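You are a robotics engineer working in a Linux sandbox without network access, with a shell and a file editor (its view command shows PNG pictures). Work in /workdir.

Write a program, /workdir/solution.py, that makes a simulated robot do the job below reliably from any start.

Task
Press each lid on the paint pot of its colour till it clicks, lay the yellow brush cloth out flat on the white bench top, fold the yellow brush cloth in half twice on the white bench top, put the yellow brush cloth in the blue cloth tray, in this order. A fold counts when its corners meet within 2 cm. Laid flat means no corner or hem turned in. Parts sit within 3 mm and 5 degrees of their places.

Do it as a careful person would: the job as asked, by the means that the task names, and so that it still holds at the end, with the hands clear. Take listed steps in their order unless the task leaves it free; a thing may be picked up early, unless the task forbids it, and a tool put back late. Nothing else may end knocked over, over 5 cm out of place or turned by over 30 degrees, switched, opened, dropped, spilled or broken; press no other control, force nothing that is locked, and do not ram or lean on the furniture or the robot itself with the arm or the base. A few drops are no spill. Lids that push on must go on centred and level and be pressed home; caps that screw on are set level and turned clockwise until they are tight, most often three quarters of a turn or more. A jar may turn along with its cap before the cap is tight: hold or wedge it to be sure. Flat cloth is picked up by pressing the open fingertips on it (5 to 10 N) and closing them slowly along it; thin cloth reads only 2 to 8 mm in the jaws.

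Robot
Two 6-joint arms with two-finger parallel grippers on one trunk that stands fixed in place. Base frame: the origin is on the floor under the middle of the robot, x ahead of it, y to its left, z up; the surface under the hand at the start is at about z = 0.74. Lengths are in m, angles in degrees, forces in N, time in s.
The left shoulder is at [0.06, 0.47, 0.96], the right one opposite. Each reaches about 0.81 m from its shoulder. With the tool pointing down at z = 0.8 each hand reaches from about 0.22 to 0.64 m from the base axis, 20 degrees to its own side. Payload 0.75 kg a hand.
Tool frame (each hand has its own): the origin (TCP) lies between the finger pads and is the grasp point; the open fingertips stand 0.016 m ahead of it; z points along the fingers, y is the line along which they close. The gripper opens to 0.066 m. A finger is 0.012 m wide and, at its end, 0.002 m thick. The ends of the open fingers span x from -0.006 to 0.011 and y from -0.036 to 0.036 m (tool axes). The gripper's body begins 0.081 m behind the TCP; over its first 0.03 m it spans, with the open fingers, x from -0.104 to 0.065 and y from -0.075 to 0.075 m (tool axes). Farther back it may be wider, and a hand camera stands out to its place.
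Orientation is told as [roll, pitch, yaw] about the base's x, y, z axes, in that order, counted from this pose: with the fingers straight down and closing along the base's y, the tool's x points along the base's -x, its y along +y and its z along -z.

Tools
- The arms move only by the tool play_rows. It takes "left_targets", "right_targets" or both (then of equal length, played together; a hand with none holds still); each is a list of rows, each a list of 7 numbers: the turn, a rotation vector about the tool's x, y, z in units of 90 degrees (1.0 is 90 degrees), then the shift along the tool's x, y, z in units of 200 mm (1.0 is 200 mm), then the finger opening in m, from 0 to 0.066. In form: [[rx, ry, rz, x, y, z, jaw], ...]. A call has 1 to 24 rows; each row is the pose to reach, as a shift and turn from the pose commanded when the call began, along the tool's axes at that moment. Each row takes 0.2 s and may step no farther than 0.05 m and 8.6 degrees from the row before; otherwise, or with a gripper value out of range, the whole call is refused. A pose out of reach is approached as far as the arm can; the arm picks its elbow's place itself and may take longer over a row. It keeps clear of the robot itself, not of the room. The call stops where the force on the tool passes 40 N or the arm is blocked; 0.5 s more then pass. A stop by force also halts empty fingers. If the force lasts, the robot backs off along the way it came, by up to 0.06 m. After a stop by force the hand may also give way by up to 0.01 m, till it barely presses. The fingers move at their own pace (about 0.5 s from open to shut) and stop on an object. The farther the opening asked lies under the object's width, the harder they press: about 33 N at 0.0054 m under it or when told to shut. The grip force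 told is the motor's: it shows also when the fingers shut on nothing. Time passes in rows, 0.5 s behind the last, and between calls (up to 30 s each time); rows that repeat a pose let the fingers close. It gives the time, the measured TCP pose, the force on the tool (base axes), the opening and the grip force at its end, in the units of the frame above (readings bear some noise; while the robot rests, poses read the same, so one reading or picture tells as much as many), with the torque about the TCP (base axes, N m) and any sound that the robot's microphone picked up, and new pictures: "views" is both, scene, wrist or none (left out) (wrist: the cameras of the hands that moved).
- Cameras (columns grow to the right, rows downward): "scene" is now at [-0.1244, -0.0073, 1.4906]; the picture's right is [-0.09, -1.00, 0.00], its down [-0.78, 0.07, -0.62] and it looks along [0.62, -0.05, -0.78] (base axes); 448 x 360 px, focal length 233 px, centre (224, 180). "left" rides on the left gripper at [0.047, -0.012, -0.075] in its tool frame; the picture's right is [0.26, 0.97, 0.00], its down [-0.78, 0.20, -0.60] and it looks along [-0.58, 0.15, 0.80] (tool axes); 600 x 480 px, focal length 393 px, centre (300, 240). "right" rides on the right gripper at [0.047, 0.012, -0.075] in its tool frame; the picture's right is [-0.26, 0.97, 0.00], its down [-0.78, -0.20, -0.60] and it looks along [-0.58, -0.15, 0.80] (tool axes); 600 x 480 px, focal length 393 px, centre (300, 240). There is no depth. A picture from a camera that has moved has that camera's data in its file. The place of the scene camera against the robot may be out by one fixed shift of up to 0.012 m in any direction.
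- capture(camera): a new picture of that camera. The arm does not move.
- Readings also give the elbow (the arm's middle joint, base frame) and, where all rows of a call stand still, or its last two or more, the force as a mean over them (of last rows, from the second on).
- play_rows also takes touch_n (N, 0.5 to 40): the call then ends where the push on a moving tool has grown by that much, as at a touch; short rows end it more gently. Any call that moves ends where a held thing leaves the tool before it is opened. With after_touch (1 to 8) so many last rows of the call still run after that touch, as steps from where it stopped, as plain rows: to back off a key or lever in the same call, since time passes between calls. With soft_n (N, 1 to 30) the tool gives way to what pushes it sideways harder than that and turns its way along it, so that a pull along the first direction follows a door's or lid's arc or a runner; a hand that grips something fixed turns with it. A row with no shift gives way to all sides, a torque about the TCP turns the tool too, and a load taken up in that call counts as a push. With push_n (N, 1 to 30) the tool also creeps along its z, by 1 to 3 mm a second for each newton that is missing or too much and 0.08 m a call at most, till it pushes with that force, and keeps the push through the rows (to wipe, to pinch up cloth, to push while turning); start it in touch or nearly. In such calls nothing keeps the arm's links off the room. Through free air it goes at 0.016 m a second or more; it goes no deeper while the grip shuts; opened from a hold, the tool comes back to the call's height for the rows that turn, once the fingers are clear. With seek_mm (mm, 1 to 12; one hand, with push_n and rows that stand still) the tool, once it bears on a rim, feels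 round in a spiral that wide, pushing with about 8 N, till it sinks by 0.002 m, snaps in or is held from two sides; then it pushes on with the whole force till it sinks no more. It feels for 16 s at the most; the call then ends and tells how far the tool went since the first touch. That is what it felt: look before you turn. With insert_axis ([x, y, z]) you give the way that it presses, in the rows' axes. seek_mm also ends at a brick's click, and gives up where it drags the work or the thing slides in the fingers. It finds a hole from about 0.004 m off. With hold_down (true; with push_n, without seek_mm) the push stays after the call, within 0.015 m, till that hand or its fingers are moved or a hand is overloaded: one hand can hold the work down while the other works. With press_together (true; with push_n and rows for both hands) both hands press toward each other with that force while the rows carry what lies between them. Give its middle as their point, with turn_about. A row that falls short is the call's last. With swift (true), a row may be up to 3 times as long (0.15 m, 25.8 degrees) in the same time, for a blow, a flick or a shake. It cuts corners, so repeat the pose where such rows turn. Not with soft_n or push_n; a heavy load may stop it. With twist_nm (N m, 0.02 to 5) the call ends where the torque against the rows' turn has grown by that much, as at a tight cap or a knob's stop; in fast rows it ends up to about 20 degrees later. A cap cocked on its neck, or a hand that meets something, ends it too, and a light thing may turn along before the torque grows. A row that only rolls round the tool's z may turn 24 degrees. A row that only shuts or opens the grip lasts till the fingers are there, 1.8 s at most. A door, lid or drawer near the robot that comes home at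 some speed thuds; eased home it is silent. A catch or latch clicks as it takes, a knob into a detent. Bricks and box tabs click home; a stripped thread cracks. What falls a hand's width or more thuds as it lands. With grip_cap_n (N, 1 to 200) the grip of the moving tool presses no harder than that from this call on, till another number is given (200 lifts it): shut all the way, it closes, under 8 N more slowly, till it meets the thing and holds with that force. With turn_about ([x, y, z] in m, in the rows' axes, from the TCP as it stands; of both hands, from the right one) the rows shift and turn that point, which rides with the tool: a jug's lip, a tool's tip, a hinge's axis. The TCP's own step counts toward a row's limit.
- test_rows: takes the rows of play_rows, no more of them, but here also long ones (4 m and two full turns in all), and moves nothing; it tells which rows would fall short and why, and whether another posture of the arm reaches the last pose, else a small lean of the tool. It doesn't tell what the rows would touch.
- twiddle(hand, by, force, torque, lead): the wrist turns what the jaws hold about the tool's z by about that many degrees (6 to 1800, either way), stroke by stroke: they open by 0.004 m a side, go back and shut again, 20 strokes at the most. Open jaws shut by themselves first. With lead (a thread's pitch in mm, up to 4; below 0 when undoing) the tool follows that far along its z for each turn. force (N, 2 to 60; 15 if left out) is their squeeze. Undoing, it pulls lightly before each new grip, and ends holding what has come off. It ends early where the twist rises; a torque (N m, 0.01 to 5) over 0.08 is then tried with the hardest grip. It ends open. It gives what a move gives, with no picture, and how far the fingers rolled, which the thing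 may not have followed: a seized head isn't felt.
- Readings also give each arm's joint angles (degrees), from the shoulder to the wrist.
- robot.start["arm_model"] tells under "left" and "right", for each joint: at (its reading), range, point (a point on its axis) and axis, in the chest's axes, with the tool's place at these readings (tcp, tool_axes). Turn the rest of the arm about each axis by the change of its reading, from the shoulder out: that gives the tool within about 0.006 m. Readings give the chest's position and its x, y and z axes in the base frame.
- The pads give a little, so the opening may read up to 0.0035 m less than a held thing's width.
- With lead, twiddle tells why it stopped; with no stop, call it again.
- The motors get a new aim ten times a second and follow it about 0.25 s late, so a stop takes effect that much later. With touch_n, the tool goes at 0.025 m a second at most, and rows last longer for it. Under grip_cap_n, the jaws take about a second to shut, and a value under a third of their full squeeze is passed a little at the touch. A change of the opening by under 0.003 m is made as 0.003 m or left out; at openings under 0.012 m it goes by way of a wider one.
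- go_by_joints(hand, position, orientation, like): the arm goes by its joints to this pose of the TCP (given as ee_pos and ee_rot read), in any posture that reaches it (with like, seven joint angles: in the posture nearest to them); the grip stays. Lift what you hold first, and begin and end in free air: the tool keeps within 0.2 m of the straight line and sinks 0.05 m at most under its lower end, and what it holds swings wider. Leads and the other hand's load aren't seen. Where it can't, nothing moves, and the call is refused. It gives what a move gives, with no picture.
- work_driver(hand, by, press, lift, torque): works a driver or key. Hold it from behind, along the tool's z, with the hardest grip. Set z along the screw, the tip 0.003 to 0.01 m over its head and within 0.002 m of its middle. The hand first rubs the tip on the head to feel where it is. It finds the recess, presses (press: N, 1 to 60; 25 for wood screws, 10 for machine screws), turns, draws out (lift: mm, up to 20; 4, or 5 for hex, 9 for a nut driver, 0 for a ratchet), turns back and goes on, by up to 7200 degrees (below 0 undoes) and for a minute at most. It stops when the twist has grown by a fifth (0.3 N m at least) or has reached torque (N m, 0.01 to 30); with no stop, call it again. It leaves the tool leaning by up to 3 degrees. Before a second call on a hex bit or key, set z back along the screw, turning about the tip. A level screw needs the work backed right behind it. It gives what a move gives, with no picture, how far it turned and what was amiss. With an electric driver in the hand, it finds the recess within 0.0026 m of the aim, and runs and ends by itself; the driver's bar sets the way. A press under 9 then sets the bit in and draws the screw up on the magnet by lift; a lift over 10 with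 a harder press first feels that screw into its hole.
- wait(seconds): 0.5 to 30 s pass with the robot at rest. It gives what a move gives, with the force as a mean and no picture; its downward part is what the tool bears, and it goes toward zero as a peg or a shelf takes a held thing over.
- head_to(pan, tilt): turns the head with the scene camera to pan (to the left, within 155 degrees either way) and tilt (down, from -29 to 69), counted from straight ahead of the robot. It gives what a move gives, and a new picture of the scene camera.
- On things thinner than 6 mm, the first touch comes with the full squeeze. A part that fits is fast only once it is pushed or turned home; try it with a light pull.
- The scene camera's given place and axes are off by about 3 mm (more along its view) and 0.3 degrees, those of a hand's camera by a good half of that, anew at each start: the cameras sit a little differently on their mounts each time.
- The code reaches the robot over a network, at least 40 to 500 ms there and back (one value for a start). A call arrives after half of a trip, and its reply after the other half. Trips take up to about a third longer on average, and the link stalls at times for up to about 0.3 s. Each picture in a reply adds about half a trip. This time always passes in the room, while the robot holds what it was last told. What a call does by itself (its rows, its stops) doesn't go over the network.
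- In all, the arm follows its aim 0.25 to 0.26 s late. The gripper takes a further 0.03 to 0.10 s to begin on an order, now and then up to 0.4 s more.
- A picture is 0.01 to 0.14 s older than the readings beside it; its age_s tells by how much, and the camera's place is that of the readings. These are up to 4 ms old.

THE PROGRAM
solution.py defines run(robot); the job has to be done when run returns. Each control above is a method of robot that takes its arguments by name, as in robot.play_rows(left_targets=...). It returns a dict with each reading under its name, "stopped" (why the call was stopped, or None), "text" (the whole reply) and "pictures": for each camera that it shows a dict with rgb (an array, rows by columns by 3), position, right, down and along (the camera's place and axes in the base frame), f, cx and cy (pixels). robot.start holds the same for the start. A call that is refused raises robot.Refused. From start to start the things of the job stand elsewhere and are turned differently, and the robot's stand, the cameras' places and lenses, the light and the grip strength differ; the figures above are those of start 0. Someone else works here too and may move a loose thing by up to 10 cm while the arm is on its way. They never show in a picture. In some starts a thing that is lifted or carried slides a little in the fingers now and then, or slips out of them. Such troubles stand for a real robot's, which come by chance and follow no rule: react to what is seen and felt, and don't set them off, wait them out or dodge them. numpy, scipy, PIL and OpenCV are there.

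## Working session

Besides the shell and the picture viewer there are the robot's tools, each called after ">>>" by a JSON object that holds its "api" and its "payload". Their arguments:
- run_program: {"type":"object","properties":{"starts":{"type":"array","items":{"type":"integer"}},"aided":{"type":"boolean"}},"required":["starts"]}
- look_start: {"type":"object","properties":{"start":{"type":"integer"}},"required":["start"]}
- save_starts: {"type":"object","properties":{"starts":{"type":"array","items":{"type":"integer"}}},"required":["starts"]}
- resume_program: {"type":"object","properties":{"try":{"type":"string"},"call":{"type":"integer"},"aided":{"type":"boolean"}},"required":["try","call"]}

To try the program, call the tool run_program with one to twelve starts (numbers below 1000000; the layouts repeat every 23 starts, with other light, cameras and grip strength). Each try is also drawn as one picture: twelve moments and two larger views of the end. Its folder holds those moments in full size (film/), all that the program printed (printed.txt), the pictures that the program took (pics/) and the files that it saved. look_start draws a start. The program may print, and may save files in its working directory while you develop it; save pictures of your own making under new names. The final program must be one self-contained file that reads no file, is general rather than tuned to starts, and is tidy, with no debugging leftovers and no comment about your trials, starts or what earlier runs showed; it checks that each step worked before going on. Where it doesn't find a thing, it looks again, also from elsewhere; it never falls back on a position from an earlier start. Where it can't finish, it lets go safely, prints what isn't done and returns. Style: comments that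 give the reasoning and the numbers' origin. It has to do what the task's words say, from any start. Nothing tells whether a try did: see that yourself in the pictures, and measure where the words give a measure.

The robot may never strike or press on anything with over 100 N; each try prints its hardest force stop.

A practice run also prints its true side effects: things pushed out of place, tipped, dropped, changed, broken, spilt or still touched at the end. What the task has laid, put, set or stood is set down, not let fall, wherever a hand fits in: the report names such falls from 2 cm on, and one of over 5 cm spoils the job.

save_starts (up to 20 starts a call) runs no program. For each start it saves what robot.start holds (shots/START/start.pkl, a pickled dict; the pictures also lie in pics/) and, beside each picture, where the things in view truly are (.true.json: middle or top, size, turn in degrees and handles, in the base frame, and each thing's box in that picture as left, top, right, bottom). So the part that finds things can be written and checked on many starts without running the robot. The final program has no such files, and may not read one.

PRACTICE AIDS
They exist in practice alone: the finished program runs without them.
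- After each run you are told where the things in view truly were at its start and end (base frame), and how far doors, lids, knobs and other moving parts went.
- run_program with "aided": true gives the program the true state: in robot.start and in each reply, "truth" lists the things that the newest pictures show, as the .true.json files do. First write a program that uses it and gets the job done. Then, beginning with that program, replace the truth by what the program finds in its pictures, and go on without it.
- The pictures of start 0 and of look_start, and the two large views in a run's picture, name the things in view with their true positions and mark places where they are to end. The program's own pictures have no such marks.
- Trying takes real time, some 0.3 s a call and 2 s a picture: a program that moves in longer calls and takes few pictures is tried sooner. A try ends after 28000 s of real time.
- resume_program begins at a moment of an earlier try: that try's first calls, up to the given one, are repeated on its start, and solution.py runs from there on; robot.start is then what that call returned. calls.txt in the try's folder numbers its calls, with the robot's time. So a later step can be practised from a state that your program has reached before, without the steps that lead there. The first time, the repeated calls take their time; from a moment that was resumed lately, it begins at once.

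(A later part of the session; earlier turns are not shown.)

```bash
cd /workdir && cat src/00_head.py src/10_arm.py
```

```text
"""Lids on the paint pots; brush cloth spread, folded twice and put in its tray."""
import itertools
import re
from contextlib import suppress

import cv2
import numpy as np
from scipy import ndimage

BENCH_Z = 0.74    # height of the bench top, from the robot's description
TIP = 0.016       # the fingertips stand this far ahead of the TCP
OPEN = 0.066      # widest opening of the jaws
UP = np.array([0.0, 0.0, 1.0])
FINGERS_DOWN = np.diag([-1.0, 1.0, -1.0])   # tool axes at roll = pitch = yaw = 0


class Setback(Exception):
    """An attempt at a step has failed; the message says why."""


# ---------------------------------------------------------------- geometry

def norm(v):
    return np.linalg.norm(v, axis=-1)


def unit(v):
    v = np.asarray(v, float)
    return v / np.maximum(norm(v), 1e-12)[..., None]


def turn(vector):
    """Rotation matrix of a rotation vector (radians)."""
    return cv2.Rodrigues(np.asarray(vector, float))[0]


def turn_vector(matrix):
    """Rotation vector of a matrix; unlike OpenCV's it is exact for tiny angles too."""
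    skew = (matrix - matrix.T)[[2, 0, 1], [1, 2, 0]] / 2
    sine, cosine = norm(skew), (np.trace(matrix) - 1) / 2
    if cosine < -0.99:
        return cv2.Rodrigues(matrix)[0].ravel()
    return skew if sine < 1e-9 else skew * np.arctan2(sine, cosine) / sine


def heading(degrees):
    """Level unit vector at this angle from the base's x."""
    return np.array([np.cos(np.radians(degrees)), np.sin(np.radians(degrees)), 0.0])


def bearing(v):
    return float(np.degrees(np.arctan2(v[1], v[0])))


def wrap(degrees, period=360):
    return (degrees + period / 2) % period - period / 2


def at_height(point, z):
    return np.array([point[0], point[1], z])


def tool_axes(yaw=0.0, tilt=0.0, toward=0.0):
    """Fingers down, closing across the bearing `yaw` (the way the hand's camera
    looks), then leaned by `tilt` so that they point out to the bearing `toward`."""
    return turn(np.radians(tilt) * heading(toward - 90)) @ turn(np.radians(yaw) * UP) @ FINGERS_DOWN


def lean_and_yaw(axes):
    """Split tool axes into the level rotation vector that leans the fingers, and the yaw."""
    across = np.cross(-UP, axes[:, 2])
    lean = unit(across) * np.arctan2(norm(across), -axes[2, 2])
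    return lean, bearing(-(turn(-lean) @ axes)[:, 0])


def axes_from_reading(angles):
    roll, pitch, yaw = np.radians(angles)
    return turn([0, 0, yaw]) @ turn([0, pitch, 0]) @ turn([roll, 0, 0]) @ FINGERS_DOWN


def reading_from_axes(axes):
    m = axes @ FINGERS_DOWN
    return np.degrees([np.arctan2(m[2, 1], m[2, 2]), -np.arcsin(m[2, 0]), np.arctan2(m[1, 0], m[0, 0])])


def blur(image, sigma):
    return cv2.GaussianBlur(image, (0, 0), sigma)


def disc(radius):
    size = 2 * int(round(radius)) + 1
    return cv2.getStructuringElement(cv2.MORPH_ELLIPSE, (size, size))


def grow(mask, radius):
    return cv2.dilate(mask.astype(np.uint8), disc(radius)) > 0


def shrink(mask, radius):
    return cv2.erode(mask.astype(np.uint8), disc(radius)) > 0


class Grid:
    """A plan of the bench: rows run along x, columns along y, `step` metres apart."""

    def __init__(self, x0, x1, y0, y1, step):
        self.origin, self.step = np.array([x0, y0]), step
        self.shape = (int((x1 - x0) / step), int((y1 - y0) / step))

    def cells(self, points):
        """(column, row) of points."""
        return ((np.asarray(points)[..., :2] - self.origin) / self.step)[..., ::-1]

    def points(self, cells, z=BENCH_Z):
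        xy = np.asarray(cells, float)[..., ::-1] * self.step + self.origin
        return np.concatenate([xy, np.full(xy.shape[:-1] + (1,), z)], -1)

    def everywhere(self, z=BENCH_Z):
        return self.points(np.indices(self.shape)[::-1].transpose(1, 2, 0), z)

    def read(self, image, points, outside=0.0):
        cells = self.cells(points)
        return ndimage.map_coordinates(np.asarray(image, np.float32), [cells[..., 1], cells[..., 0]],
                                       order=1, cval=outside)


def once(method):
    """Keep what a method without arguments returns."""
    def kept(self):
        known = self.__dict__.setdefault("known", {})
        if method not in known:
            known[method] = method(self)
        return known[method]
    return kept


class Picture:
    """A picture with its camera's place and axes (right, down, along) in the base frame."""

    def __init__(self, data, arm=None):
        self.rgb = np.asarray(data["rgb"])
        self.focal = data["f"]
        self.centre = np.array([data["cx"], data["cy"]]) - 0.5
        self.told = (np.array(data["position"], float), np.array([data["right"], data["down"], data["along"]]).T)
        self.position, self.axes = self.told
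        self.arm = arm
        if arm is not None:
            self.joints, self.width = arm.q.copy(), arm.width
            self.correct(arm.error)

    def correct(self, error):
        """Move a hand camera from where it was read to where it is, given the arm's errors."""
        read_tcp, read_axes = self.arm.forward(self.joints)
        self.tip, self.tool = self.arm.true_pose(self.joints, error)
        self.position = self.tip + self.tool @ (read_axes.T @ (self.told[0] - read_tcp) + error[11:14] - TIP * UP)
        self.axes = self.tool @ turn(error[14:17]) @ read_axes.T @ self.told[1]

    def pixels(self, points):
        local = (points - self.position) @ self.axes
        return local[..., :2] / np.maximum(local[..., 2:], 1e-3) * self.focal + self.centre

    def rays(self, pixels):
        flat = (np.asarray(pixels, float) - self.centre) / self.focal
        return np.concatenate([flat, np.ones(flat.shape[:-1] + (1,))], -1) @ self.axes.T

    def on_level(self, pixels, z=BENCH_Z):
        """Where the rays through these pixels meet the height z."""
        rays = self.rays(pixels)
        return self.position + rays * (z - self.position[2]) / np.minimum(rays[..., 2:], -1e-3)

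    def from_above(self, image, grid, z=BENCH_Z):
        """`image` (of this picture's size) as a plan of the level z; 0 where it shows nothing."""
        pixels = self.pixels(grid.everywhere(z)).astype(np.float32)
        return cv2.remap(np.asarray(image, np.float32), pixels.clip(-9, 9999), None, cv2.INTER_LINEAR)

    @once
    def smooth(self):
        return blur(self.rgb.astype(np.float32), 0.7)

    @once
    def hidden(self):
        """1 where the hand's own open fingers are in the way."""
        if self.arm is None or self.width < OPEN / 2:
            return np.zeros(self.rgb.shape[:2], np.float32)
        return self.arm.fingers.astype(np.float32)

    @once
    def balanced(self):
        """Colours as shares of the bench's white, which takes out exposure and colour cast.
        The bench fills the brightest part of every picture that is used."""
        image = self.rgb.astype(np.float32)
        least = blur(image, 1.5).min(2)
        low, high = np.percentile(least, [80, 97])
        return image / image[(least >= low) & (least <= high)].mean(0).clip(1)

    def tinted(self):
        """Colours freed of the camera's cast alone; this also serves where no bench is in view."""
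        if self.arm is None:
            return self.balanced()
        return self.rgb.astype(np.float32) / self.arm.white


# ---------------------------------------------------------------- the arms

JOINTS = [0, 1, 3, 4, 5, 6]   # of the seven that are listed, the third doesn't move
UPPER_ARM, FOREARM, HAND = 0.306, 0.3, 0.2   # lengths from arm_model; the hand's is wrist to TCP
# Corners of the gripper's body from the fingertips, in tool axes, as described.
BODY = np.array([[x, y, -0.081 - TIP] for x in (-0.104, 0.065) for y in (-0.075, 0.075)])
# The hand as balls (x, y, z from the fingertips in tool axes, radius), taken from pictures of it:
# fingers, their rail, the camera, the box opposite, and the wrist.
BALLS = np.array([[0, 0, -0.035, 0.028], [0.003, 0, -0.07, 0.04], [0, -0.055, -0.105, 0.028], [0, 0.055, -0.105, 0.028],
                  [0.052, 0, -0.1, 0.018], [-0.085, 0, -0.135, 0.033], [-0.01, 0, -0.13, 0.04], [0, 0, -0.18, 0.035],
                  [0, 0, -0.225, 0.04]])
ROBOT_FRONT, ROBOT_FRONT_TOP = 0.185, 0.94   # test_rows keeps those corners ahead of this x, up to this z
# How the soft joints answer, measured as command minus reading on the resting arm:
STIFFNESS = np.array([43.0, 265.0, 227.0, 10.0, 37.0, 10.4])   # N m per radian
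FRICTION = np.radians([0.24, 0.65, 0.44, 0.0, 0.08, 0.3])      # lag behind the last movement
SAG = np.radians([0.0, 2.36, 1.7, 0.0, 6.0, 0.0])              # per metre of the hand's lever
# Spread of the errors in the readings: six joint zeros, shift (3) and lean (2) of the
# arm's foot, shift (3) and turn (3) of the camera on its mount. They follow the
# description: tool 2 to 6 degrees and some mm off, cameras about 2 mm and 0.2 degrees.
ERROR_SPREAD = np.r_[np.radians([1.5, 0.7, 0.9, 4, 3, 4]), 0.005, 0.005, 0.003, np.radians([0.3, 0.3]),
                     [0.0015] * 3, np.radians([0.2] * 3)]


def balls(position, axes):
    return position + BALLS[:, :3] @ axes.T


def gap(first, second):
    """The room between two hands at these poses."""
    return (norm(balls(*first)[:, None] - balls(*second)) - BALLS[:, 3] - BALLS[:, 3:]).min()


class Arm:
    """One arm's kinematics and state. Joint vectors are motor readings in radians;
    poses are true ones, of the point between the fingertips, unless they come from forward()."""

    def __init__(self, side, start):
        model, chest = start["arm_model"][side], np.array(start["chest position"])
        self.side = side
        self.sign = 1 if side == "left" else -1
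        self.at = np.radians(model["at"])[JOINTS]
        self.limits = np.radians(model["range"])[JOINTS]
        self.joint_axes = unit(np.array(model["axis"])[JOINTS])
        self.joint_points = np.array(model["point"])[JOINTS] + chest
        self.tcp = np.array(model["tcp"]) + chest
        self.tool = turn(turn_vector(np.array(model["tool_axes"]).T @ FINGERS_DOWN)) @ FINGERS_DOWN
        self.shoulder = self.joint_points[1]
        self.error = np.zeros(len(ERROR_SPREAD))
        self.read(start)
        self.aim = self.q.copy()             # joints that the arm is meant to stand at
        self.command = self.forward(self.q)  # the pose that the next rows count from
        self.jaw = OPEN                      # opening asked for
        self.push = np.zeros(3)              # force that the tool is meant to press with
        self.white = self.fingers = None     # its camera's white, and the pixels of the open fingers

    def chain(self, q):
        """Each joint's axis and point, and the tool's pose, at joint angles q."""
        rotation, shift, axes, points = np.eye(3), np.zeros(3), [], []
        for axis, point, angle in zip(self.joint_axes, self.joint_points, q - self.at):
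            axes.append(rotation @ axis)
            points.append(rotation @ point + shift)
            step = turn(axes[-1] * angle)
            rotation, shift = step @ rotation, step @ (shift - points[-1]) + points[-1]
        return np.array(axes), np.array(points), rotation @ self.tcp + shift, rotation @ self.tool

    def forward(self, q):
        return self.chain(q)[2:]

    def inverse(self, position, axes, q):
        """Joints near q that give this pose (Newton's method), or None."""
        for _ in range(25):
            joint_axes, points, tcp, tool = self.chain(q)
            miss = np.r_[position - tcp, turn_vector(axes @ tool.T)]
            if norm(miss) < 1e-5:
                return q
            jacobian = np.hstack([np.cross(joint_axes, tcp - points), joint_axes]).T
            step = np.linalg.solve(jacobian.T @ jacobian + 1e-7 * np.eye(6), jacobian.T @ miss)
            q = q + step * min(1.0, 0.6 / max(abs(step)))
        return None

    def true_pose(self, q, error=None):
        error = self.error if error is None else error
        position, axes = self.forward(q + error[:6])
        lean = turn([error[9], error[10], 0])
        return self.shoulder + error[6:9] + lean @ (position + TIP * axes[:, 2] - self.shoulder), lean @ axes

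    def joints_for(self, position, axes, near=None):
        """Readings at which the tool truly has this pose, or None if it is out of reach."""
        lean = turn([self.error[9], self.error[10], 0])
        position = self.shoulder + lean.T @ (position - self.shoulder - self.error[6:9])
        axes = lean.T @ axes
        position = position - TIP * axes[:, 2]
        wrist = position - HAND * axes[:, 2] - self.shoulder
        if norm(wrist) > UPPER_ARM + FOREARM - 0.004:
            return None
        if near is None:
            way = self.sign * bearing(wrist)
            near = np.radians([-way, 20, 80, 0, 70, wrap(self.sign * bearing(axes[:, 1]) - self.sign * 90 - way)])
        q = self.inverse(position, axes, near + self.error[:6])
        if q is None:
            return None
        q = q - self.error[:6]
        room = np.radians(2)   # left for the sag and friction allowances
        return q if np.all((q > self.limits[:, 0] + room) & (q < self.limits[:, 1] - room)) else None

    def reaches(self, position, fingers):
        """Whether the tips can be at `position` with the fingers along these directions, short of a
        straight elbow, with the upper arm within 77 degrees of upright (its stop is at 81) and the
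        wrist bent by less than 115 (its stop is at 126)."""
        wrist = position - (HAND + TIP) * fingers - self.shoulder - self.error[6:9]
        span = norm(wrist)
        bend = np.arccos(np.clip((UPPER_ARM ** 2 + span ** 2 - FOREARM ** 2) / (2 * UPPER_ARM * span), -1, 1))
        slope = np.arctan2(norm(wrist[..., :2]), wrist[..., 2])
        along = (unit(wrist[..., :2]) * fingers[..., :2]).sum(-1) * np.sin(slope + bend) + fingers[..., 2] * np.cos(slope + bend)
        return (span < 0.595) & (slope - bend < np.radians(77)) & (along > np.cos(np.radians(115)))

    def can(self, position, axes):
        """Whether the hand can take this pose, with its body clear of the robot's own, the wrist's
        roll short of its stops, and the wrist bent: rows can't lead through a straight one."""
        body = position + BODY @ axes.T
        clear = np.all((body[:, 0] > ROBOT_FRONT) | (body[:, 2] > ROBOT_FRONT_TOP))
        rolled = abs(wrap(lean_and_yaw(axes)[1] - self.outward(position)))
        if not (clear and rolled < 150 and self.reaches(position, axes[:, 2])):
            return False
        q = self.joints_for(position, axes)
        return q is not None and q[4] > np.radians(14)

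    def leaned_to_reach(self, position, axes):
        """`axes` leaned outward by the least that brings `position` within reach, or None."""
        pivot, fingers = heading(self.outward(position) - 90), axes[:, 2]
        angles = np.radians(np.arange(0, 90, 0.5))[:, None]
        leaned = (fingers * np.cos(angles) + np.cross(pivot, fingers) * np.sin(angles)
                  + pivot * (pivot @ fingers) * (1 - np.cos(angles)))
        fine = self.reaches(position, leaned)
        return turn(pivot * angles[fine.argmax()]) @ axes if fine.any() else None

    def command_for(self, q, moving=0.0, push=np.zeros(3)):
        """The pose to ask for so that the soft joints end up at q, pressing with `push`."""
        axes, points, tcp, tool = self.chain(q)
        weight = np.cross(tcp - 0.14 * tool[:, 2] - points, -UP)
        pressing = np.cross(tcp + TIP * tool[:, 2] - points, push)
        return self.forward(q - SAG * (axes * weight).sum(1) + FRICTION * moving
                            + (axes * pressing).sum(1) / STIFFNESS)

    def as_numbers(self, position, axes, jaw, push, before=None):
        """Position (3), lean (3), yaw, jaw and push (3) in one vector that can be interpolated.
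        The yaw is kept within half a turn of the arm's own bearing, as the wrist's roll is."""
        numbers = np.zeros(11) if before is None else before.copy()
        for part, value in ((slice(0, 3), position), (7, jaw), (slice(8, 11), push)):
            if value is not None:
                numbers[part] = value
        if axes is not None:
            numbers[3:6], yaw = lean_and_yaw(axes)
            numbers[6] = np.radians(self.outward(numbers) + wrap(yaw - self.outward(numbers)))
        return numbers

    def read(self, reply):
        key = self.side + "_"
        # The pose is told more finely than the joints are.
        told = np.radians(reply[key + "joint angles"])[JOINTS]
        fine = self.inverse(np.array(reply[key + "ee_pos"]), axes_from_reading(reply[key + "ee_rot"]), told)
        self.q = fine if fine is not None and max(abs(fine - told)) < 0.05 else told
        self.width = reply[key + "width"]
        self.force = np.array(reply.get(key + "mean force", reply[key + "force"]))

    @property
    def position(self):
        return self.true_pose(self.q)[0]

    @property
    def axes(self):
        return self.true_pose(self.q)[1]

    @property
    def aimed(self):
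        return self.true_pose(self.aim)

    def outward(self, point):
        """Bearing of a point as seen from the shoulder."""
        return bearing(np.asarray(point)[:2] - self.shoulder[:2])


class Way:
    """A waypoint; what is left out stays as it was."""

    def __init__(self, position=None, axes=None, jaw=None, push=None):
        self.position, self.axes, self.jaw, self.push = position, axes, jaw, push


class Rig:
    """The robot, moved and read in true base coordinates."""

    def __init__(self, robot):
        self.robot = robot
        self.left, self.right = self.arms = [Arm(side, robot.start) for side in ("left", "right")]
        self.reply = robot.start
        self.heard = ""
        self.firmest = 20.0   # N; the hardest push that stays under the robot's own force limit

    def other(self, arm):
        return self.right if arm is self.left else self.left

    def take(self, reply):
        self.reply = reply
        self.heard += str(reply.get("heard", ""))
        for arm in self.arms:
            arm.read(reply)
        return reply

    def wait(self, seconds=0.5):
        self.take(self.robot.wait(seconds=seconds))

    def look(self, arm=None):
        """A picture from this arm's camera, or from the scene camera."""
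        name = arm.side if arm else "scene"
        return Picture(self.robot.capture(camera=name)["pictures"][name], arm)

    def swing(self, arm, position, axes):
        """Go by the joints, through free air. This also tells exactly what is commanded."""
        position = np.asarray(position, float)
        axes = arm.leaned_to_reach(position, axes)
        q = None if axes is None else arm.joints_for(position, axes)
        if q is None:
            raise Setback("a pose is out of reach")
        self.swing_to(arm, q, 2)

    def keep_apart(self, paths):
        """The robot lets its hands run into each other, so their paths ({arm: joints}) are checked here."""
        steps = max(map(len, paths.values()))
        poses = [[arm.aimed] + [arm.true_pose(q) for q in paths[arm]] if arm in paths else [arm.aimed] * (steps + 1)
                 for arm in self.arms]
        gaps = [gap(*pair) for pair in zip(*poses)]
        if min(gaps) < min(0.004, gaps[0] - 0.002):
            raise Setback("the hands would touch each other")

    def swing_to(self, arm, q, halvings):
        self.keep_apart({arm: np.linspace(arm.aim, q, 20)})
        command = arm.command_for(q)
        like = np.zeros(7)
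        like[JOINTS] = np.degrees(q)
        try:
            self.take(self.robot.go_by_joints(hand=arm.side, position=command[0].tolist(),
                                              orientation=reading_from_axes(command[1]).tolist(), like=like.tolist()))
        except self.robot.Refused as refusal:
            if not halvings:
                raise Setback(str(refusal)) from refusal
            # A wide arc is refused for straying from the straight line; its halves stray less.
            self.swing_to(arm, (arm.aim + q) / 2, halvings - 1)
            self.swing_to(arm, q, halvings - 1)
        arm.aim, arm.command, arm.push = q, command, np.zeros(3)

    def move(self, ways, speed=0.15, **options):
        """Lead one or both arms ({arm: [Way, ...]}) along straight lines, in step with each
        other; a hand leans outward where it must to reach."""
        rows = {arm: [] for arm in ways}
        joints = {arm: arm.aim for arm in ways}
        moving = {arm: np.zeros(6) for arm in ways}
        state = {arm: arm.as_numbers(*arm.aimed, arm.jaw, arm.push) for arm in ways}
        for leg in zip(*ways.values()):
            goal = {arm: arm.as_numbers(way.position, way.axes, way.jaw, way.push, state[arm])
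                    for arm, way in zip(ways, leg)}
            change = np.abs([goal[arm] - state[arm] for arm in ways])
            # A row lasts 0.2 s. It turns by 6 degrees and adds 3 N at most; in slow moves the
            # jaws go 6 mm a row.
            count = int(np.ceil(max(norm(change[:, :3]).max() / (0.2 * speed), norm(change[:, 3:7]).max() / 0.105,
                                    change[:, 7].max() / 0.006 * (speed < 0.1), change[:, 8:].max() / 3, 0.5)))
            for arm in ways:
                for now in np.linspace(state[arm], goal[arm], count + 1)[1:]:
                    axes = arm.leaned_to_reach(now[:3], turn(now[3:6]) @ turn(now[6] * UP) @ FINGERS_DOWN)
                    q = None if axes is None else arm.joints_for(now[:3], axes, joints[arm])
                    if q is None:
                        raise Setback("a pose is out of reach")
                    # Friction turns round within about 0.15 degrees of a joint's movement.
                    moving[arm] = np.clip(moving[arm] + (q - joints[arm]) / np.radians(0.15), -1, 1)
                    joints[arm] = q
                    rows[arm].append((arm.command_for(q, moving[arm], now[8:]), now[7], q, now[8:]))
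            state = goal
        self.keep_apart({arm: [row[2] for row in played] for arm, played in rows.items()})
        # Let the arm catch up, then drop the friction allowance, or it would creep on.
        for arm, played in rows.items():
            _, jaw, q, push = played[-1]
            played += [played[-1], (arm.command_for(q, 0.0, push), jaw, q, push)]
        self.play(rows, **options)

    def play(self, rows, **options):
        """Play rows of (commanded pose, jaw, aimed joints, push), 24 to a call."""
        while any(rows.values()):
            rows = self.within_limits(rows, 3 if options.get("swift") else 1)
            targets = {}
            for arm, played in rows.items():
                origin, frame = arm.command
                targets[arm.side + "_targets"] = [
                    [*(turn_vector(frame.T @ axes) / (np.pi / 2)).tolist(),
                     *(frame.T @ (position - origin) / 0.2).tolist(), float(np.clip(jaw, 0, OPEN))]
                    for (position, axes), jaw, _, _ in played[:24]]
            reply = self.take(self.robot.play_rows(**targets, **options))
            # A call also ends when the fingers lose touch with something. That is no reason to
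            # stay there; what they hold is told by their opening afterwards.
            lost = re.search(r"row (\d+).*left the tool", reply["stopped"] or "")
            done = int(lost[1]) if lost else 24
            for arm, played in rows.items():
                arm.command, arm.jaw, arm.aim, arm.push = played[:done][-1]
                if reply["stopped"]:
                    arm.command = arm.forward(arm.q)
            if not lost and (reply["stopped"] or "out of reach" in reply["text"]):
                for arm in rows:
                    arm.aim, arm.command, arm.push = arm.q.copy(), arm.forward(arm.q), np.zeros(3)
                raise Setback(reply["stopped"] or "an arm couldn't follow its path")
            rows = {arm: played[min(done, len(played) - bool(lost)):] for arm, played in rows.items()}

    @staticmethod
    def within_limits(rows, factor):
        """Split rows that would step farther than the 0.05 m and 8.6 degrees allowed."""
        out = {arm: [] for arm in rows}
        before = {arm: arm.command for arm in rows}
        for step in zip(*rows.values()):
            change = {arm: (row[0][0] - before[arm][0], turn_vector(before[arm][1].T @ row[0][1]))
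                      for arm, row in zip(rows, step)}
            count = int(max(max(norm(shift) / 0.049, np.degrees(norm(twist)) / 8.4)
                            for shift, twist in change.values()) / factor) + 1
            for arm, row in zip(rows, step):
                (position, axes), (shift, twist) = before[arm], change[arm]
                out[arm] += [((position + shift * k / count, axes @ turn(twist * k / count)), *row[1:])
                             for k in range(1, count + 1)]
                before[arm] = row[0]
        return out

    def go(self, arm, position=None, axes=None, jaw=None, push=None, **options):
        self.move({arm: [Way(position, axes, jaw, push)]}, **options)

    def open(self, *arms):
        """Open the jaws where they are, whatever the pose."""
        self.play({arm: [(arm.command, OPEN, arm.aim, np.zeros(3))] * 3 for arm in arms})

    def shift(self, arm, vector, **options):
        self.go(arm, arm.aimed[0] + np.asarray(vector), **options)

    def rise(self, arm, height, **options):
        if arm.aimed[0][2] < height - 0.001:
            self.go(arm, at_height(arm.aimed[0], height), **options)

    def travel(self, arm, position, axes, height, jaw=None, speed=0.15):
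        """Up to `height` at least, across, and down to `position`."""
        start = arm.aimed[0]
        self.move({arm: [Way(at_height(start, max(height, start[2]))),
                                Way(at_height(position, max(height, position[2])), axes, jaw), Way(position)]}, speed)

    def settle(self, *arms, within=0.001):
        """Nudge joints that friction has left short of their aim."""
        for _ in range(3):
            if all(norm(arm.position - arm.aimed[0]) < within for arm in arms):
                return
            rows = {}
            for arm in arms:
                moving = np.clip((arm.aim - arm.q) / np.radians(0.12), -1.15, 1.15)
                rows[arm] = [(arm.command_for(arm.aim, share * moving), arm.jaw, arm.aim, np.zeros(3))
                             for share in (1, 1, 1, 0)]
            self.play(rows)
```

```bash
cd /workdir && cat src/50_see.py src/52_outline.py src/55_hold.py src/57_room.py
```

```text
# ---------------------------------------------------------------- seeing the cloth and the room for it

PLAN = Grid(0.16, 0.86, -0.8, 0.6, 0.002)
CLOTH_LEVEL = BENCH_Z + 0.002


def is_wood(colours):
    """Blue lies 0.11 to 0.27 under red and green on the board and 0.03 at most on the bench;
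    unlike on a green lid, red is about as strong as green."""
    red, green, blue = colours.transpose(2, 0, 1)
    return (np.minimum(red, green) - blue > 0.065 * (red + 0.03)) & (red > 0.9 * green)


def is_blue(colours):
    """Blue leads red by 0.25 of its own strength or more on the tray, and by 0.05 at most on the bench."""
    return colours[..., 2] - colours[..., 0] > 0.17 * (colours.max(-1) + 0.08)


def largest(mask):
    labels, count = ndimage.label(mask)
    return labels == 1 + np.bincount(labels.ravel())[1:].argmax() if count else mask


def cloth_pixels(picture, lead=0.28):
    """Where a picture shows cloth, and where the black robot hides what is behind.
    Red's lead over blue is 0.3 to 0.75 of it on the cloth, and about 0.2 on wood. Green lies
    0.66 to 1 of the way from blue to red on the cloth, 0.6 on wood and 0.5 on cork; it may
    pass red where that is overexposed."""
    red, green, blue = blur(picture.tinted(), 1.0).transpose(2, 0, 1)
    hue = (green - blue) / np.maximum(red - blue, 0.01)
    yellow = (hue > 0.63) & ((hue < 1.2) | (picture.smooth()[..., 0] > 245))
    cloth = (np.maximum(red, green) - blue > lead * (red + 0.05)) & yellow & (picture.hidden() < 0.5)
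    cloth = shrink(grow(shrink(cloth, 1), 3), 2)
    dark = np.maximum(np.maximum(red, green), blue) < 0.2
    return cloth, (picture.hidden() > 0.5) | (grow(shrink(dark, 3), 6) & ~cloth)


def cloth_plan(pictures, level=CLOTH_LEVEL, lead=0.28):
    """On the plan: where all the pictures that see a place show cloth, and what they see."""
    cloth, seen = np.ones(PLAN.shape, bool), np.zeros(PLAN.shape, bool)
    for picture in pictures:
        yellow, hidden = cloth_pixels(picture, lead)
        shows = picture.from_above(~hidden, PLAN, level) > 0.99
        cloth &= ~shows | (picture.from_above(yellow, PLAN, level) > 0.5)
        seen |= shows
    return cloth & seen, seen


def joint_plan(pictures, scene):
    """The hands' pictures give the outline. The coarser scene picture, shifted to agree with them, fills
    in what they don't see, and slopes that are bleached from where they look."""
    (cloth, seen), rough = cloth_plan(pictures), largest(cloth_plan([scene])[0])
    if (cloth & rough).any():
        shift = np.argwhere(largest(cloth)).mean(0) - np.argwhere(rough & seen).mean(0)
        rough = ndimage.shift(rough, shift.clip(-12, 12).round(), order=0)
    pale = cloth_plan(pictures, lead=0.1)[0]
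    return cloth | (rough & ~seen) | (pale & grow(shrink(pale & ~cloth, 1), 2) & grow(rough, 2))


def spots(mask):
    return PLAN.points(np.argwhere(mask)[:, ::-1])


def way_in(points, tip):
    return unit(points[norm(points - tip) < 0.05].mean(0) - tip)


def tip_of(points, direction):
    """The end of these points in a direction, and the way from there into the cloth."""
    reach = points @ direction
    tip = points[(reach > reach.max() - 0.002) & (norm(points - points[reach.argmax()]) < 0.02)].mean(0)
    return tip, way_in(points, tip)


def box_in(pictures, test, level, within):
    """Corners of the rectangle round the largest patch, between these two y, whose colour passes
    `test` in any of the pictures (glare may bleach it in the others); None if there is none."""
    places = PLAN.everywhere(level)
    mask = np.zeros(PLAN.shape, bool)
    for picture in pictures:
        cloth, hidden = cloth_pixels(picture)
        passes = test(blur(picture.balanced(), 1.0)) & ~hidden & ~grow(cloth, 4)
        mask |= (picture.from_above(passes, PLAN, level) > 0.5) & (unit(places - picture.position)[..., 2] < -0.45)
    mask &= (places[..., 1] > within[0]) & (places[..., 1] < within[1])
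    patch = largest(grow(shrink(mask, 3), 3))   # drops fringes and thin paint marks
    if patch.sum() * PLAN.step ** 2 < 0.005:
        return None
    return PLAN.points(cv2.boxPoints(cv2.minAreaRect(np.argwhere(patch)[:, ::-1].astype(np.float32))))


def has_size(corners, size, tolerance):
    return corners is not None and max(abs(np.sort(norm(np.diff(corners[:3], axis=0))) - size)) < tolerance


LONG, SHORT = 0.415, 0.294   # the cloth's sides, measured in pictures of it lying flat
LAYER = 0.002                # what each layer adds to the height, by the jaws' readings
AHEAD, LEFT = heading(0), heading(90)


class Outline:
    """The cloth as it lies, from above. Its ends are near (-1) and far (1), its sides right (-1) and left (1)."""

    def __init__(self, mask, pictures=()):
        self.pictures = pictures
        self.mask = ndimage.binary_fill_holes(largest(mask))
        self.points = spots(self.mask)
        if len(self.points) < 500:
            raise Setback("the cloth isn't seen")
        self.depth = ndimage.distance_transform_edt(self.mask)[self.mask] * PLAN.step   # of each point
        self.share = len(self.points) * PLAN.step ** 2 / (LONG * SHORT)   # of the cloth's whole area
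        box = cv2.boxPoints(cv2.minAreaRect(self.points[:, :2].astype(np.float32)))
        self.yaw = wrap(bearing(box[1] - box[0]), 90)
        for _ in range(2):
            self.meetings = {}
            for end, side in itertools.product((-1, 1), repeat=2):
                normals, offsets = zip(self.edge(end * heading(self.yaw)), self.edge(side * heading(self.yaw + 90)))
                self.meetings[end, side] = at_height(np.linalg.solve(np.array(normals)[:, :2], offsets), BENCH_Z)
            ahead, across = np.array(list(self.meetings)).T @ np.array(list(self.meetings.values())) / 2
            self.yaw, self.size = bearing(ahead + np.cross(across, UP)), norm(np.array([ahead, across]))
        self.middle = np.mean(list(self.meetings.values()), axis=0)
        self.ahead, self.across = heading(self.yaw), heading(self.yaw + 90)

    def edge(self, outward):
        """The line (normal, offset) along the middle three quarters of the side that faces this way.
        It goes by medians, which a raised or tucked piece doesn't disturb."""
        along = np.cross(UP, outward)
        place = self.points @ along
        limits = place.min() + np.ptp(place) * np.linspace(0.125, 0.875, 25)
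        reach = ndimage.maximum(self.points @ outward, np.digitize(place, limits), np.arange(1, 25))
        slope = np.clip(np.median(reach[12:] - reach[:12]) / (limits[12] - limits[0]), -0.3, 0.3)
        return outward - slope * along, np.median(reach - slope * (limits[1:] + limits[:-1]) / 2) + PLAN.step / 4

    def gap(self, end, side):
        """How far the cloth stays from where its edges would meet."""
        return norm(self.points - self.meetings[end, side]).min()

    def corner(self, end, side):
        if self.gap(end, side) < 0.02:
            return self.meetings[end, side]
        return tip_of(self.points, unit(end * self.ahead + side * self.across))[0]

    def foremost(self, way):
        """(end, side) of the corner that points this way."""
        return max(self.meetings, key=lambda key: self.meetings[key] @ way)

    def widest(self):
        return self.points[self.depth.argmax()]

    def tips(self):
        """Its pointed places, sharpest first, each with the way into the cloth. Round a free
        corner a quarter of a circle is cloth, round the end of a fold a third or more."""
        circle = disc(0.024 / PLAN.step).astype(np.float32)
        share = np.where(self.mask, cv2.filter2D(self.mask.astype(np.float32), -1, circle / circle.sum()), 1)
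        sharp = (share == ndimage.minimum_filter(share, 25)) & (share < 0.36)
        return [(tip, way_in(self.points, tip)) for tip in spots(sharp)[share[sharp].argsort()]]

    def seams(self):
        """The area (mm2) of sharp shading more than 14 mm inside the outline. The weave and the hands' soft
        shadows stay under 3 % in this band; the edge of a layer that is short or turned back doesn't."""
        x, y, _ = self.middle
        grid = Grid(x - 0.2, x + 0.2, y - 0.2, y + 0.2, 0.001)
        sharp = np.zeros(grid.shape, bool)
        for picture in self.pictures:
            light = picture.from_above(np.log(picture.rgb[..., :2].mean(2) + 10), grid, CLOTH_LEVEL + 2 * LAYER)
            cloth = picture.from_above(cloth_pixels(picture, 0.1)[0], grid, CLOTH_LEVEL + 2 * LAYER) > 0.99
            sharp |= (abs(blur(light, 1.2) - blur(light, 3)) > 0.03) & shrink(cloth, 7)
        return int((sharp & (PLAN.read(shrink(self.mask, 7), grid.everywhere()) > 0.5)).sum())

    def width(self, end):
        return norm(self.corner(end, 1) - self.corner(end, -1))

    def whole_end(self, end):
        """Whether an end is a whole short side with both its corners. The smallest tuck takes 12 mm off a corner.
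        At the near end, which has hung out straight, a corner that was pinched stands up and hides up to 18."""
        gap = max(self.gap(end, 1), self.gap(end, -1))
        return abs(self.width(end) - SHORT) < 0.017 and gap < (0.0115 if end > 0 else 0.019)

    def is_flat(self):
        """A hem that is turned in by a finger's width already costs 4 % of the area."""
        return self.whole_end(1) and self.whole_end(-1) and self.size[0] > LONG - 0.008 and self.share > 0.97


# ---------------------------------------------------------------- handling cloth

OVER_ALL = 0.83   # fingertips at this height clear the pots and the heaped cloth


def facing(arm, point, lean=0.0, aside=0.0):
    """Tool axes with fingers and camera turned outward, toward `point`."""
    way = arm.outward(point) + aside
    return tool_axes(way, lean, way)


def side_on(arm, inward, roll=0.0):
    """Closing along x, so that the jaws lie in the plane of a cloth that hangs between the hands,
    with the fingers leaning toward the other hand."""
    return tool_axes(roll - 90 * arm.sign, inward, -90 * arm.sign)


def on_bench(point, axes):
    """Fingertip position at which the lowest edge of the leaning fingertips touches `point`."""
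    edge = np.interp(-axes[2, 0], [-0.1, 0.1], [-0.006, 0.011])
    return at_height(point, BENCH_Z + 0.001) - edge * axes[:, 0]


def grips(arm, point, yaws, leans=(0, 5, 10, -10, 15, -15, 20, -20, 25, 30, 35, 40, 45)):
    """The poses for pinching at `point`, the most upright first. The hand leans only about
    its closing line, so that both fingertips touch."""
    for lean, yaw in itertools.product(leans, yaws):
        axes = tool_axes(yaw, lean, yaw)
        if arm.can(on_bench(point, axes), axes):
            yield on_bench(point, axes), axes


def first(poses):
    for pose in poses:
        return pose
    raise Setback("the cloth is out of reach")


def grip_along(arm, point, closing, **options):
    """The pose that closes along this direction at `point`, with the camera looking outward."""
    outward = arm.outward(point)
    yaw = outward + wrap(bearing(closing) + 90 - outward, 180)
    return first(pose for off in (0, 6, -6, 12, -12, 20, -20) for pose in grips(arm, point, [yaw + off], **options))


def holding(arm, least=0.00015):
    """Shut on nothing the jaws read 0, on a mere edge some tenths of a mm, on a layer 1 to 2 mm."""
    return arm.jaw == 0 and arm.width > least


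def still_held(*arms):
    if not all(map(holding, arms)):
        raise Setback("the cloth isn't in the fingers")


def hover(rig, holds, jaw):
    """Bring the fingertips just over the poses {arm: (position, axes)}."""
    rig.move({arm: [Way(at_height(arm.aimed[0], max(arm.aimed[0][2], OVER_ALL))),
                    Way(at_height(position, OVER_ALL), axes, jaw), Way(position + 0.02 * UP)]
              for arm, (position, axes) in holds.items()})
    rig.settle(*holds, within=0.0015)


def pinch(rig, holds, force=7.0, opening=OPEN, toward=None, step=0.0):
    """Press the open fingertips on the cloth and shut them slowly, pressing 2 N harder as the cloth
    gathers. It is too stiff to buckle over less than about 5 cm, so the jaws open wide. With `toward`
    ({arm: direction}) the hands follow their jaws, so that the finger on that side stands still, and
    they tilt so that it stays `step` higher than the other, till the two are 2 cm apart."""
    def pose(arm, shut):
        position, axes = holds[arm]
        way = unit(at_height(axes[:, 1], 0)) * np.sign(axes[:, 1] @ toward[arm]) if toward else np.zeros(3)
        tilt = step / max(opening * (1 - shut), 0.02)
        return position + shut * opening / 2 * way + step / 2 * UP, turn(tilt * np.cross(way, UP)) @ axes

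    force, count = min(force, rig.firmest), int(round(opening / 0.006))
    hover(rig, {arm: pose(arm, 0) for arm in holds}, opening)
    try:
        rig.move({arm: [Way(*pose(arm, 0)), Way(push=-force * UP)] for arm in holds}, speed=0.04)
        # The arm follows its aim one row later than the jaws do.
        rig.move({arm: [Way(*pose(arm, min(1, (k + 1) / count)), opening * (1 - k / count),
                            -(force + 2 * k / count) * UP) for k in range(count + 1)] for arm in holds})
    except Setback:   # the joints' friction has added up to the robot's force limit
        rig.firmest = max(rig.firmest - 4, 12)
    rig.move({arm: [Way(jaw=0.0, push=0 * UP), Way(pose(arm, 1)[0] + 0.015 * UP)] for arm in holds}, speed=0.05)


def stroke(arm, room, choices):
    """Poses along the first of these strokes (from, to) that a hand can make. It leans only where
    it must, for a leaning hand's camera comes as low as the pots."""
    for start, end in choices:
        paths = [[next(grips(arm, point, [yaw]), None) for point in np.linspace(start, end, 4)]
                 for yaw in arm.outward((start + end) / 2) + np.array([0, 30, -30, 60, -60])]
        paths = [path for path in paths if all(path)]
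        if paths and (room is None or room.is_clear(np.linspace(start, end, 12), 0.03)):
            return min(paths, key=lambda path: max(axes[2, 2] for _, axes in path))
    raise Setback("the cloth is out of reach")


def drag(rig, strokes, force=5.0, jaw=0.004):
    """Slide the cloth, with all its layers, under fingertips, which grip it better than the bench does."""
    hover(rig, {arm: path[0] for arm, path in strokes.items()}, jaw)
    rig.move({arm: [Way(path[0][0]), Way(push=-force * UP), *(Way(*pose) for pose in path[1:]),
                    Way(push=0 * UP), Way(path[-1][0] + 0.02 * UP)] for arm, path in strokes.items()}, speed=0.06)


def abreast(rig, apart, inward=15.0, roll=0.0):
    """A stance: for each hand its place from the middle between them, and its axes.
    The left hand may be rolled about its fingers."""
    return {arm: (arm.sign * apart / 2 * LEFT, side_on(arm, inward, roll * (arm is rig.left))) for arm in rig.arms}


def turned(stance, rotation):
    return {arm: (rotation @ offset, rotation @ axes) for arm, (offset, axes) in stance.items()}


def lead(rig, *stations, **options):
    """Lead the hands through stations of (middle, stance)."""
    rig.move({arm: [Way(np.array(middle) + stance[arm][0], stance[arm][1]) for middle, stance in stations]
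              for arm in stations[0][1]}, **options)


def lay(rig, stance, start, end, length, level=BENCH_Z):
    """Lower a cloth that hangs by `length`, so that it lands at `start` and trails behind the hands.
    Their path bulges (a superellipse of power 1.4), which draws the part that has landed taut."""
    start, end = at_height(start, level), at_height(end, level)
    path = [(start + (end - start) * max(1 - share ** 1.4, 0) ** (1 / 1.4) + share * length * UP, stance)
            for share in (1 + 0.03 / length, 1, 0.95, 0.85, 0.7, 0.5, 0.3, 0.16)]
    lead(rig, path[0])
    rig.wait(1)
    still_held(*stance)
    lead(rig, *path[1:], speed=0.12)


def lift_off(rig, *arms, jaw=0.03):
    """Open, and draw the fingers back along their own length."""
    rig.move({arm: [Way(jaw=jaw), Way(arm.aimed[0] - 0.05 * arm.aimed[1][:, 2])] for arm in arms}, speed=0.1)
    rig.move({arm: [Way(at_height(arm.aimed[0], max(arm.aimed[0][2], 0.88)), jaw=OPEN)] for arm in arms})


def put_down(rig, lane):
    """Lay whatever the hands hold in the lane, and take them away."""
    holders = [arm for arm in rig.arms if holding(arm)]
    with suppress(Setback):
        if len(holders) == 2:
            stance = abreast(rig, 0.2, 20)
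            lead(rig, ([0.4, lane, 1.05], stance), ([0.48, lane, 0.8], stance))
        elif holders:
            arm = holders[0]
            park(rig, rig.other(arm))
            # Its tail lands first and stays clear of the heap, to be picked up by again.
            rig.rise(arm, 1.0)
            rig.swing(arm, [0.33, lane, 1.23], facing(arm, [0.33, lane]))
            rig.go(arm, [0.52, lane + 0.02 * arm.sign, 0.79], facing(arm, [0.52, lane], 10))
    with suppress(Setback):
        rig.open(*rig.arms)
    for arm in rig.arms * 2:   # one may be in the other's way at first
        with suppress(Setback):
            park(rig, arm)


def look_at_cloth(rig, lane):
    """Each hand's fingers hide a part that the other sees; the scene camera fills in the rest."""
    rig.move({arm: [Way(at_height(arm.aimed[0], max(arm.aimed[0][2], 0.9)), jaw=OPEN)] for arm in rig.arms})
    for arm in sorted(rig.arms, key=lambda arm: -arm.sign * (arm.aimed[0][1] - lane)):
        rig.swing(arm, [0.38, lane + arm.sign * 0.3, 1.04], side_on(arm, -10))
    rig.wait()
    pictures = [rig.look(arm) for arm in rig.arms]
    return Outline(joint_plan(pictures, rig.look()), pictures)


# ---------------------------------------------------------------- room on the bench
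# The cloth is spread in a lane between the board and the tray that is hardly wider than itself.
# What stands in that lane is slid aside, and put back at the end.

PITCH, STRIP_END = 0.06, 0.03   # from pot to pot, and from an end pot's middle to the strip's end
BOARD_LEVEL, BOARD_LENGTH = 0.749, 0.26
TRAY_FLOOR, TRAY_RIM, TRAY_SIZE = 0.744, 0.764, np.array([0.23, 0.29])


def uncover_pots(rig):
    """Find lids and pots, after dragging the heaped cloth off the strip if it lies on it.
    Returns them, and the pictures."""
    for drags_left in (3, 2, 1, 0):
        pictures = survey(rig)
        lids, pots = lids_and_pots(pictures)
        with suppress(Setback):
            outline = look_at_cloth(rig, -0.05)
            # A pot that doesn't show may be under the cloth, next to one that does.
            reach = 0.028 + PITCH * (len(pots) < len(COLOURS))
            if drags_left and any(norm((outline.points - pot.top)[:, :2]).min() < reach for pot in pots.values()):
                drag(rig, {rig.right: stroke(rig.right, None, [(outline.widest(), outline.widest() - 0.07 * LEFT)])})
                park(rig, rig.right)
                continue
        park(rig, rig.right)
        return lids, pots, pictures


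def board_edge(rig, pictures):
    """The y of the board's right edge; if no board shows from anywhere, none is in the way."""
    for aside in (-0.06, 0.04, None):
        board = box_in(pictures, is_wood, BOARD_LEVEL, (-0.1, 0.55))
        if aside is None or board is not None and abs(np.ptp(board[:, 1]) - BOARD_LENGTH) < 0.04:
            return np.inf if board is None else board[:, 1].min()
        pictures = pictures + survey(rig, aside)
        park(rig, rig.left)


class Tray:
    """The tray: its middle, the bearing of its long sides (yaw), and where it stood at first."""

    def __init__(self, rig):
        if not self.look(rig):
            raise Setback("the tray isn't seen")
        self.home = self.middle, self.yaw

    def look(self, rig):
        """Measure it with the right hand's camera, from two sides or more. Returns whether all of it shows."""
        arm, self.pictures, within = rig.right, [], (-0.8, 0.1)
        for hand in rig.arms:
            park(rig, hand)
        corners = box_in([rig.look()], is_blue, TRAY_RIM, within)
        for yaws in ((0, -90), (-45, 45), (60, -20)):
            middle = at_height(arm.aimed[0] + 0.12 * AHEAD if corners is None else corners.mean(0), 1.04)
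            # The camera looks past the fingers at what lies 0.2 m ahead of them.
            self.pictures += look_from(rig, arm, [(np.maximum(middle - 0.19 * heading(yaw), [0.23, -1, 0]),
                                                   tool_axes(yaw, -10, yaw)) for yaw in yaws])
            corners = box_in(self.pictures, is_blue, TRAY_RIM, within)
            if has_size(corners, TRAY_SIZE, 0.03):
                self.middle = corners.mean(0)
                self.yaw = wrap(bearing(max(np.diff(corners[:3], axis=0), key=norm)) - 10, 180) + 10
                return True
        return False

    def inside(self, points):
        """How far points lie inside the rim; below 0 outside."""
        offsets = (points - self.middle) @ np.array([heading(self.yaw + 90), heading(self.yaw)]).T
        return (TRAY_SIZE / 2 - abs(offsets)).min(-1)

    def entry(self):
        """Its far left corner, and the way from there along the diagonal of a folded cloth that lies in it."""
        along, across = heading(self.yaw), heading(self.yaw + 90)
        return self.middle + TRAY_SIZE @ [across, along] / 2, -unit(LONG * along + SHORT * across)

    def slide(self, rig, middle, yaw):
        """Lead it by its far end."""
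        path = [Way(at_height(point + TRAY_SIZE[1] / 2 * heading(angle), TRAY_FLOOR + 0.008), tool_axes(angle + 90))
                for point, angle in zip(np.linspace(self.middle, middle, 9), np.linspace(self.yaw, yaw, 9))]
        arm = rig.right
        rig.travel(arm, path[0].position, path[0].axes, OVER_ALL, 0.032)
        rig.go(arm, jaw=0.0, speed=0.05)
        if holding(arm):
            rig.move({arm: path[1:]}, speed=0.1)
            self.middle, self.yaw = at_height(middle, BENCH_Z), yaw
        rig.go(arm, jaw=0.024)
        rig.rise(arm, OVER_ALL)

    def bring_to(self, rig, middle, yaw):
        """Where cloth hides it afterwards, it is taken to be where the hand has left it."""
        for slides_left in (3, 2, 1, 0):
            if norm((middle - self.middle)[:2]) < 0.016 and abs(yaw - self.yaw) < 6:
                return
            if slides_left:
                self.slide(rig, middle, yaw)
                self.look(rig)
        raise Setback("the tray couldn't be moved")


class Room:
    """The lane, and what has been moved to make it."""

    def __init__(self, pots, board):
        self.pots, self.board = pots, board
        self.strip_shift = np.zeros(3)
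        self.tray = None

    @property
    def strip_end(self):
        return min(pot.top[1] for pot in self.pots.values()) - STRIP_END

    @property
    def left(self):
        return min(self.board, self.strip_end)

    @property
    def lane(self):
        """The y of its middle. It leaves 3 cm beside the cloth, whose left edge the right hand has to reach."""
        return min(self.left - SHORT / 2 - 0.03, -0.085)

    def is_clear(self, points, margin=0.015):
        """Whether fingertips along these points stay off the strip and the tray's rim."""
        off_pots = all(norm((points - pot.top)[:, :2]).min() > 0.045 for pot in self.pots.values())
        return off_pots and abs(self.tray.inside(points)).min() > margin

    def slide_strip(self, rig, shift):
        """Lead it by a lid near its middle; lifting by 1 mm spares the board the arm's weight."""
        arm = rig.left
        colour, pot = sorted(self.pots.items(), key=lambda item: item[1].top[1])[-2]
        park(rig, rig.right)
        for _ in range(3):
            lid = measure_lid(rig, arm, colour, Round(LID, pot.top + LID_SINK * pot.axis, pot.axis))
            if lid and grip_lid(rig, arm, lid, np.eye(3), -90, self.pots.values(), 0.001) is not None:
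                break
        else:
            raise Setback("the strip of pots couldn't be moved")
        start = arm.position
        rig.shift(arm, shift, speed=0.05)
        moved = at_height(arm.position - start, 0) * holds_lid(arm)
        let_go(rig, arm)
        park(rig, arm)
        self.strip_shift += moved
        for pot in self.pots.values():
            pot.top = pot.top + moved

    def clear(self, rig):
        if self.board - 0.2 < self.strip_end < self.board - 0.02:
            # Along itself till it ends with the board, and 1 cm in from the board's far edge.
            self.slide_strip(rig, (self.board + 0.005 - self.strip_end) * LEFT - 0.01 * AHEAD)
        if self.tray is None:
            self.tray = Tray(rig)
        else:
            self.tray.look(rig)
        # The corner that the folded cloth is towed over points at the lane, and stays 7 cm from the spread one.
        self.tray.bring_to(rig, np.array([0.43, self.lane - SHORT / 2 - 0.07 - norm(TRAY_SIZE) / 2, BENCH_Z]), 40)

    def restore(self, rig):
        """Slide the tray back, and the strip if it has come 3 cm or more off its place."""
        if self.tray:
            self.tray.bring_to(rig, *self.tray.home)
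        if norm(self.strip_shift) > 0.03:   # 1 cm short, for it may have been about to tip off the board
            self.slide_strip(rig, 0.01 * unit(self.strip_shift) - self.strip_shift)
```

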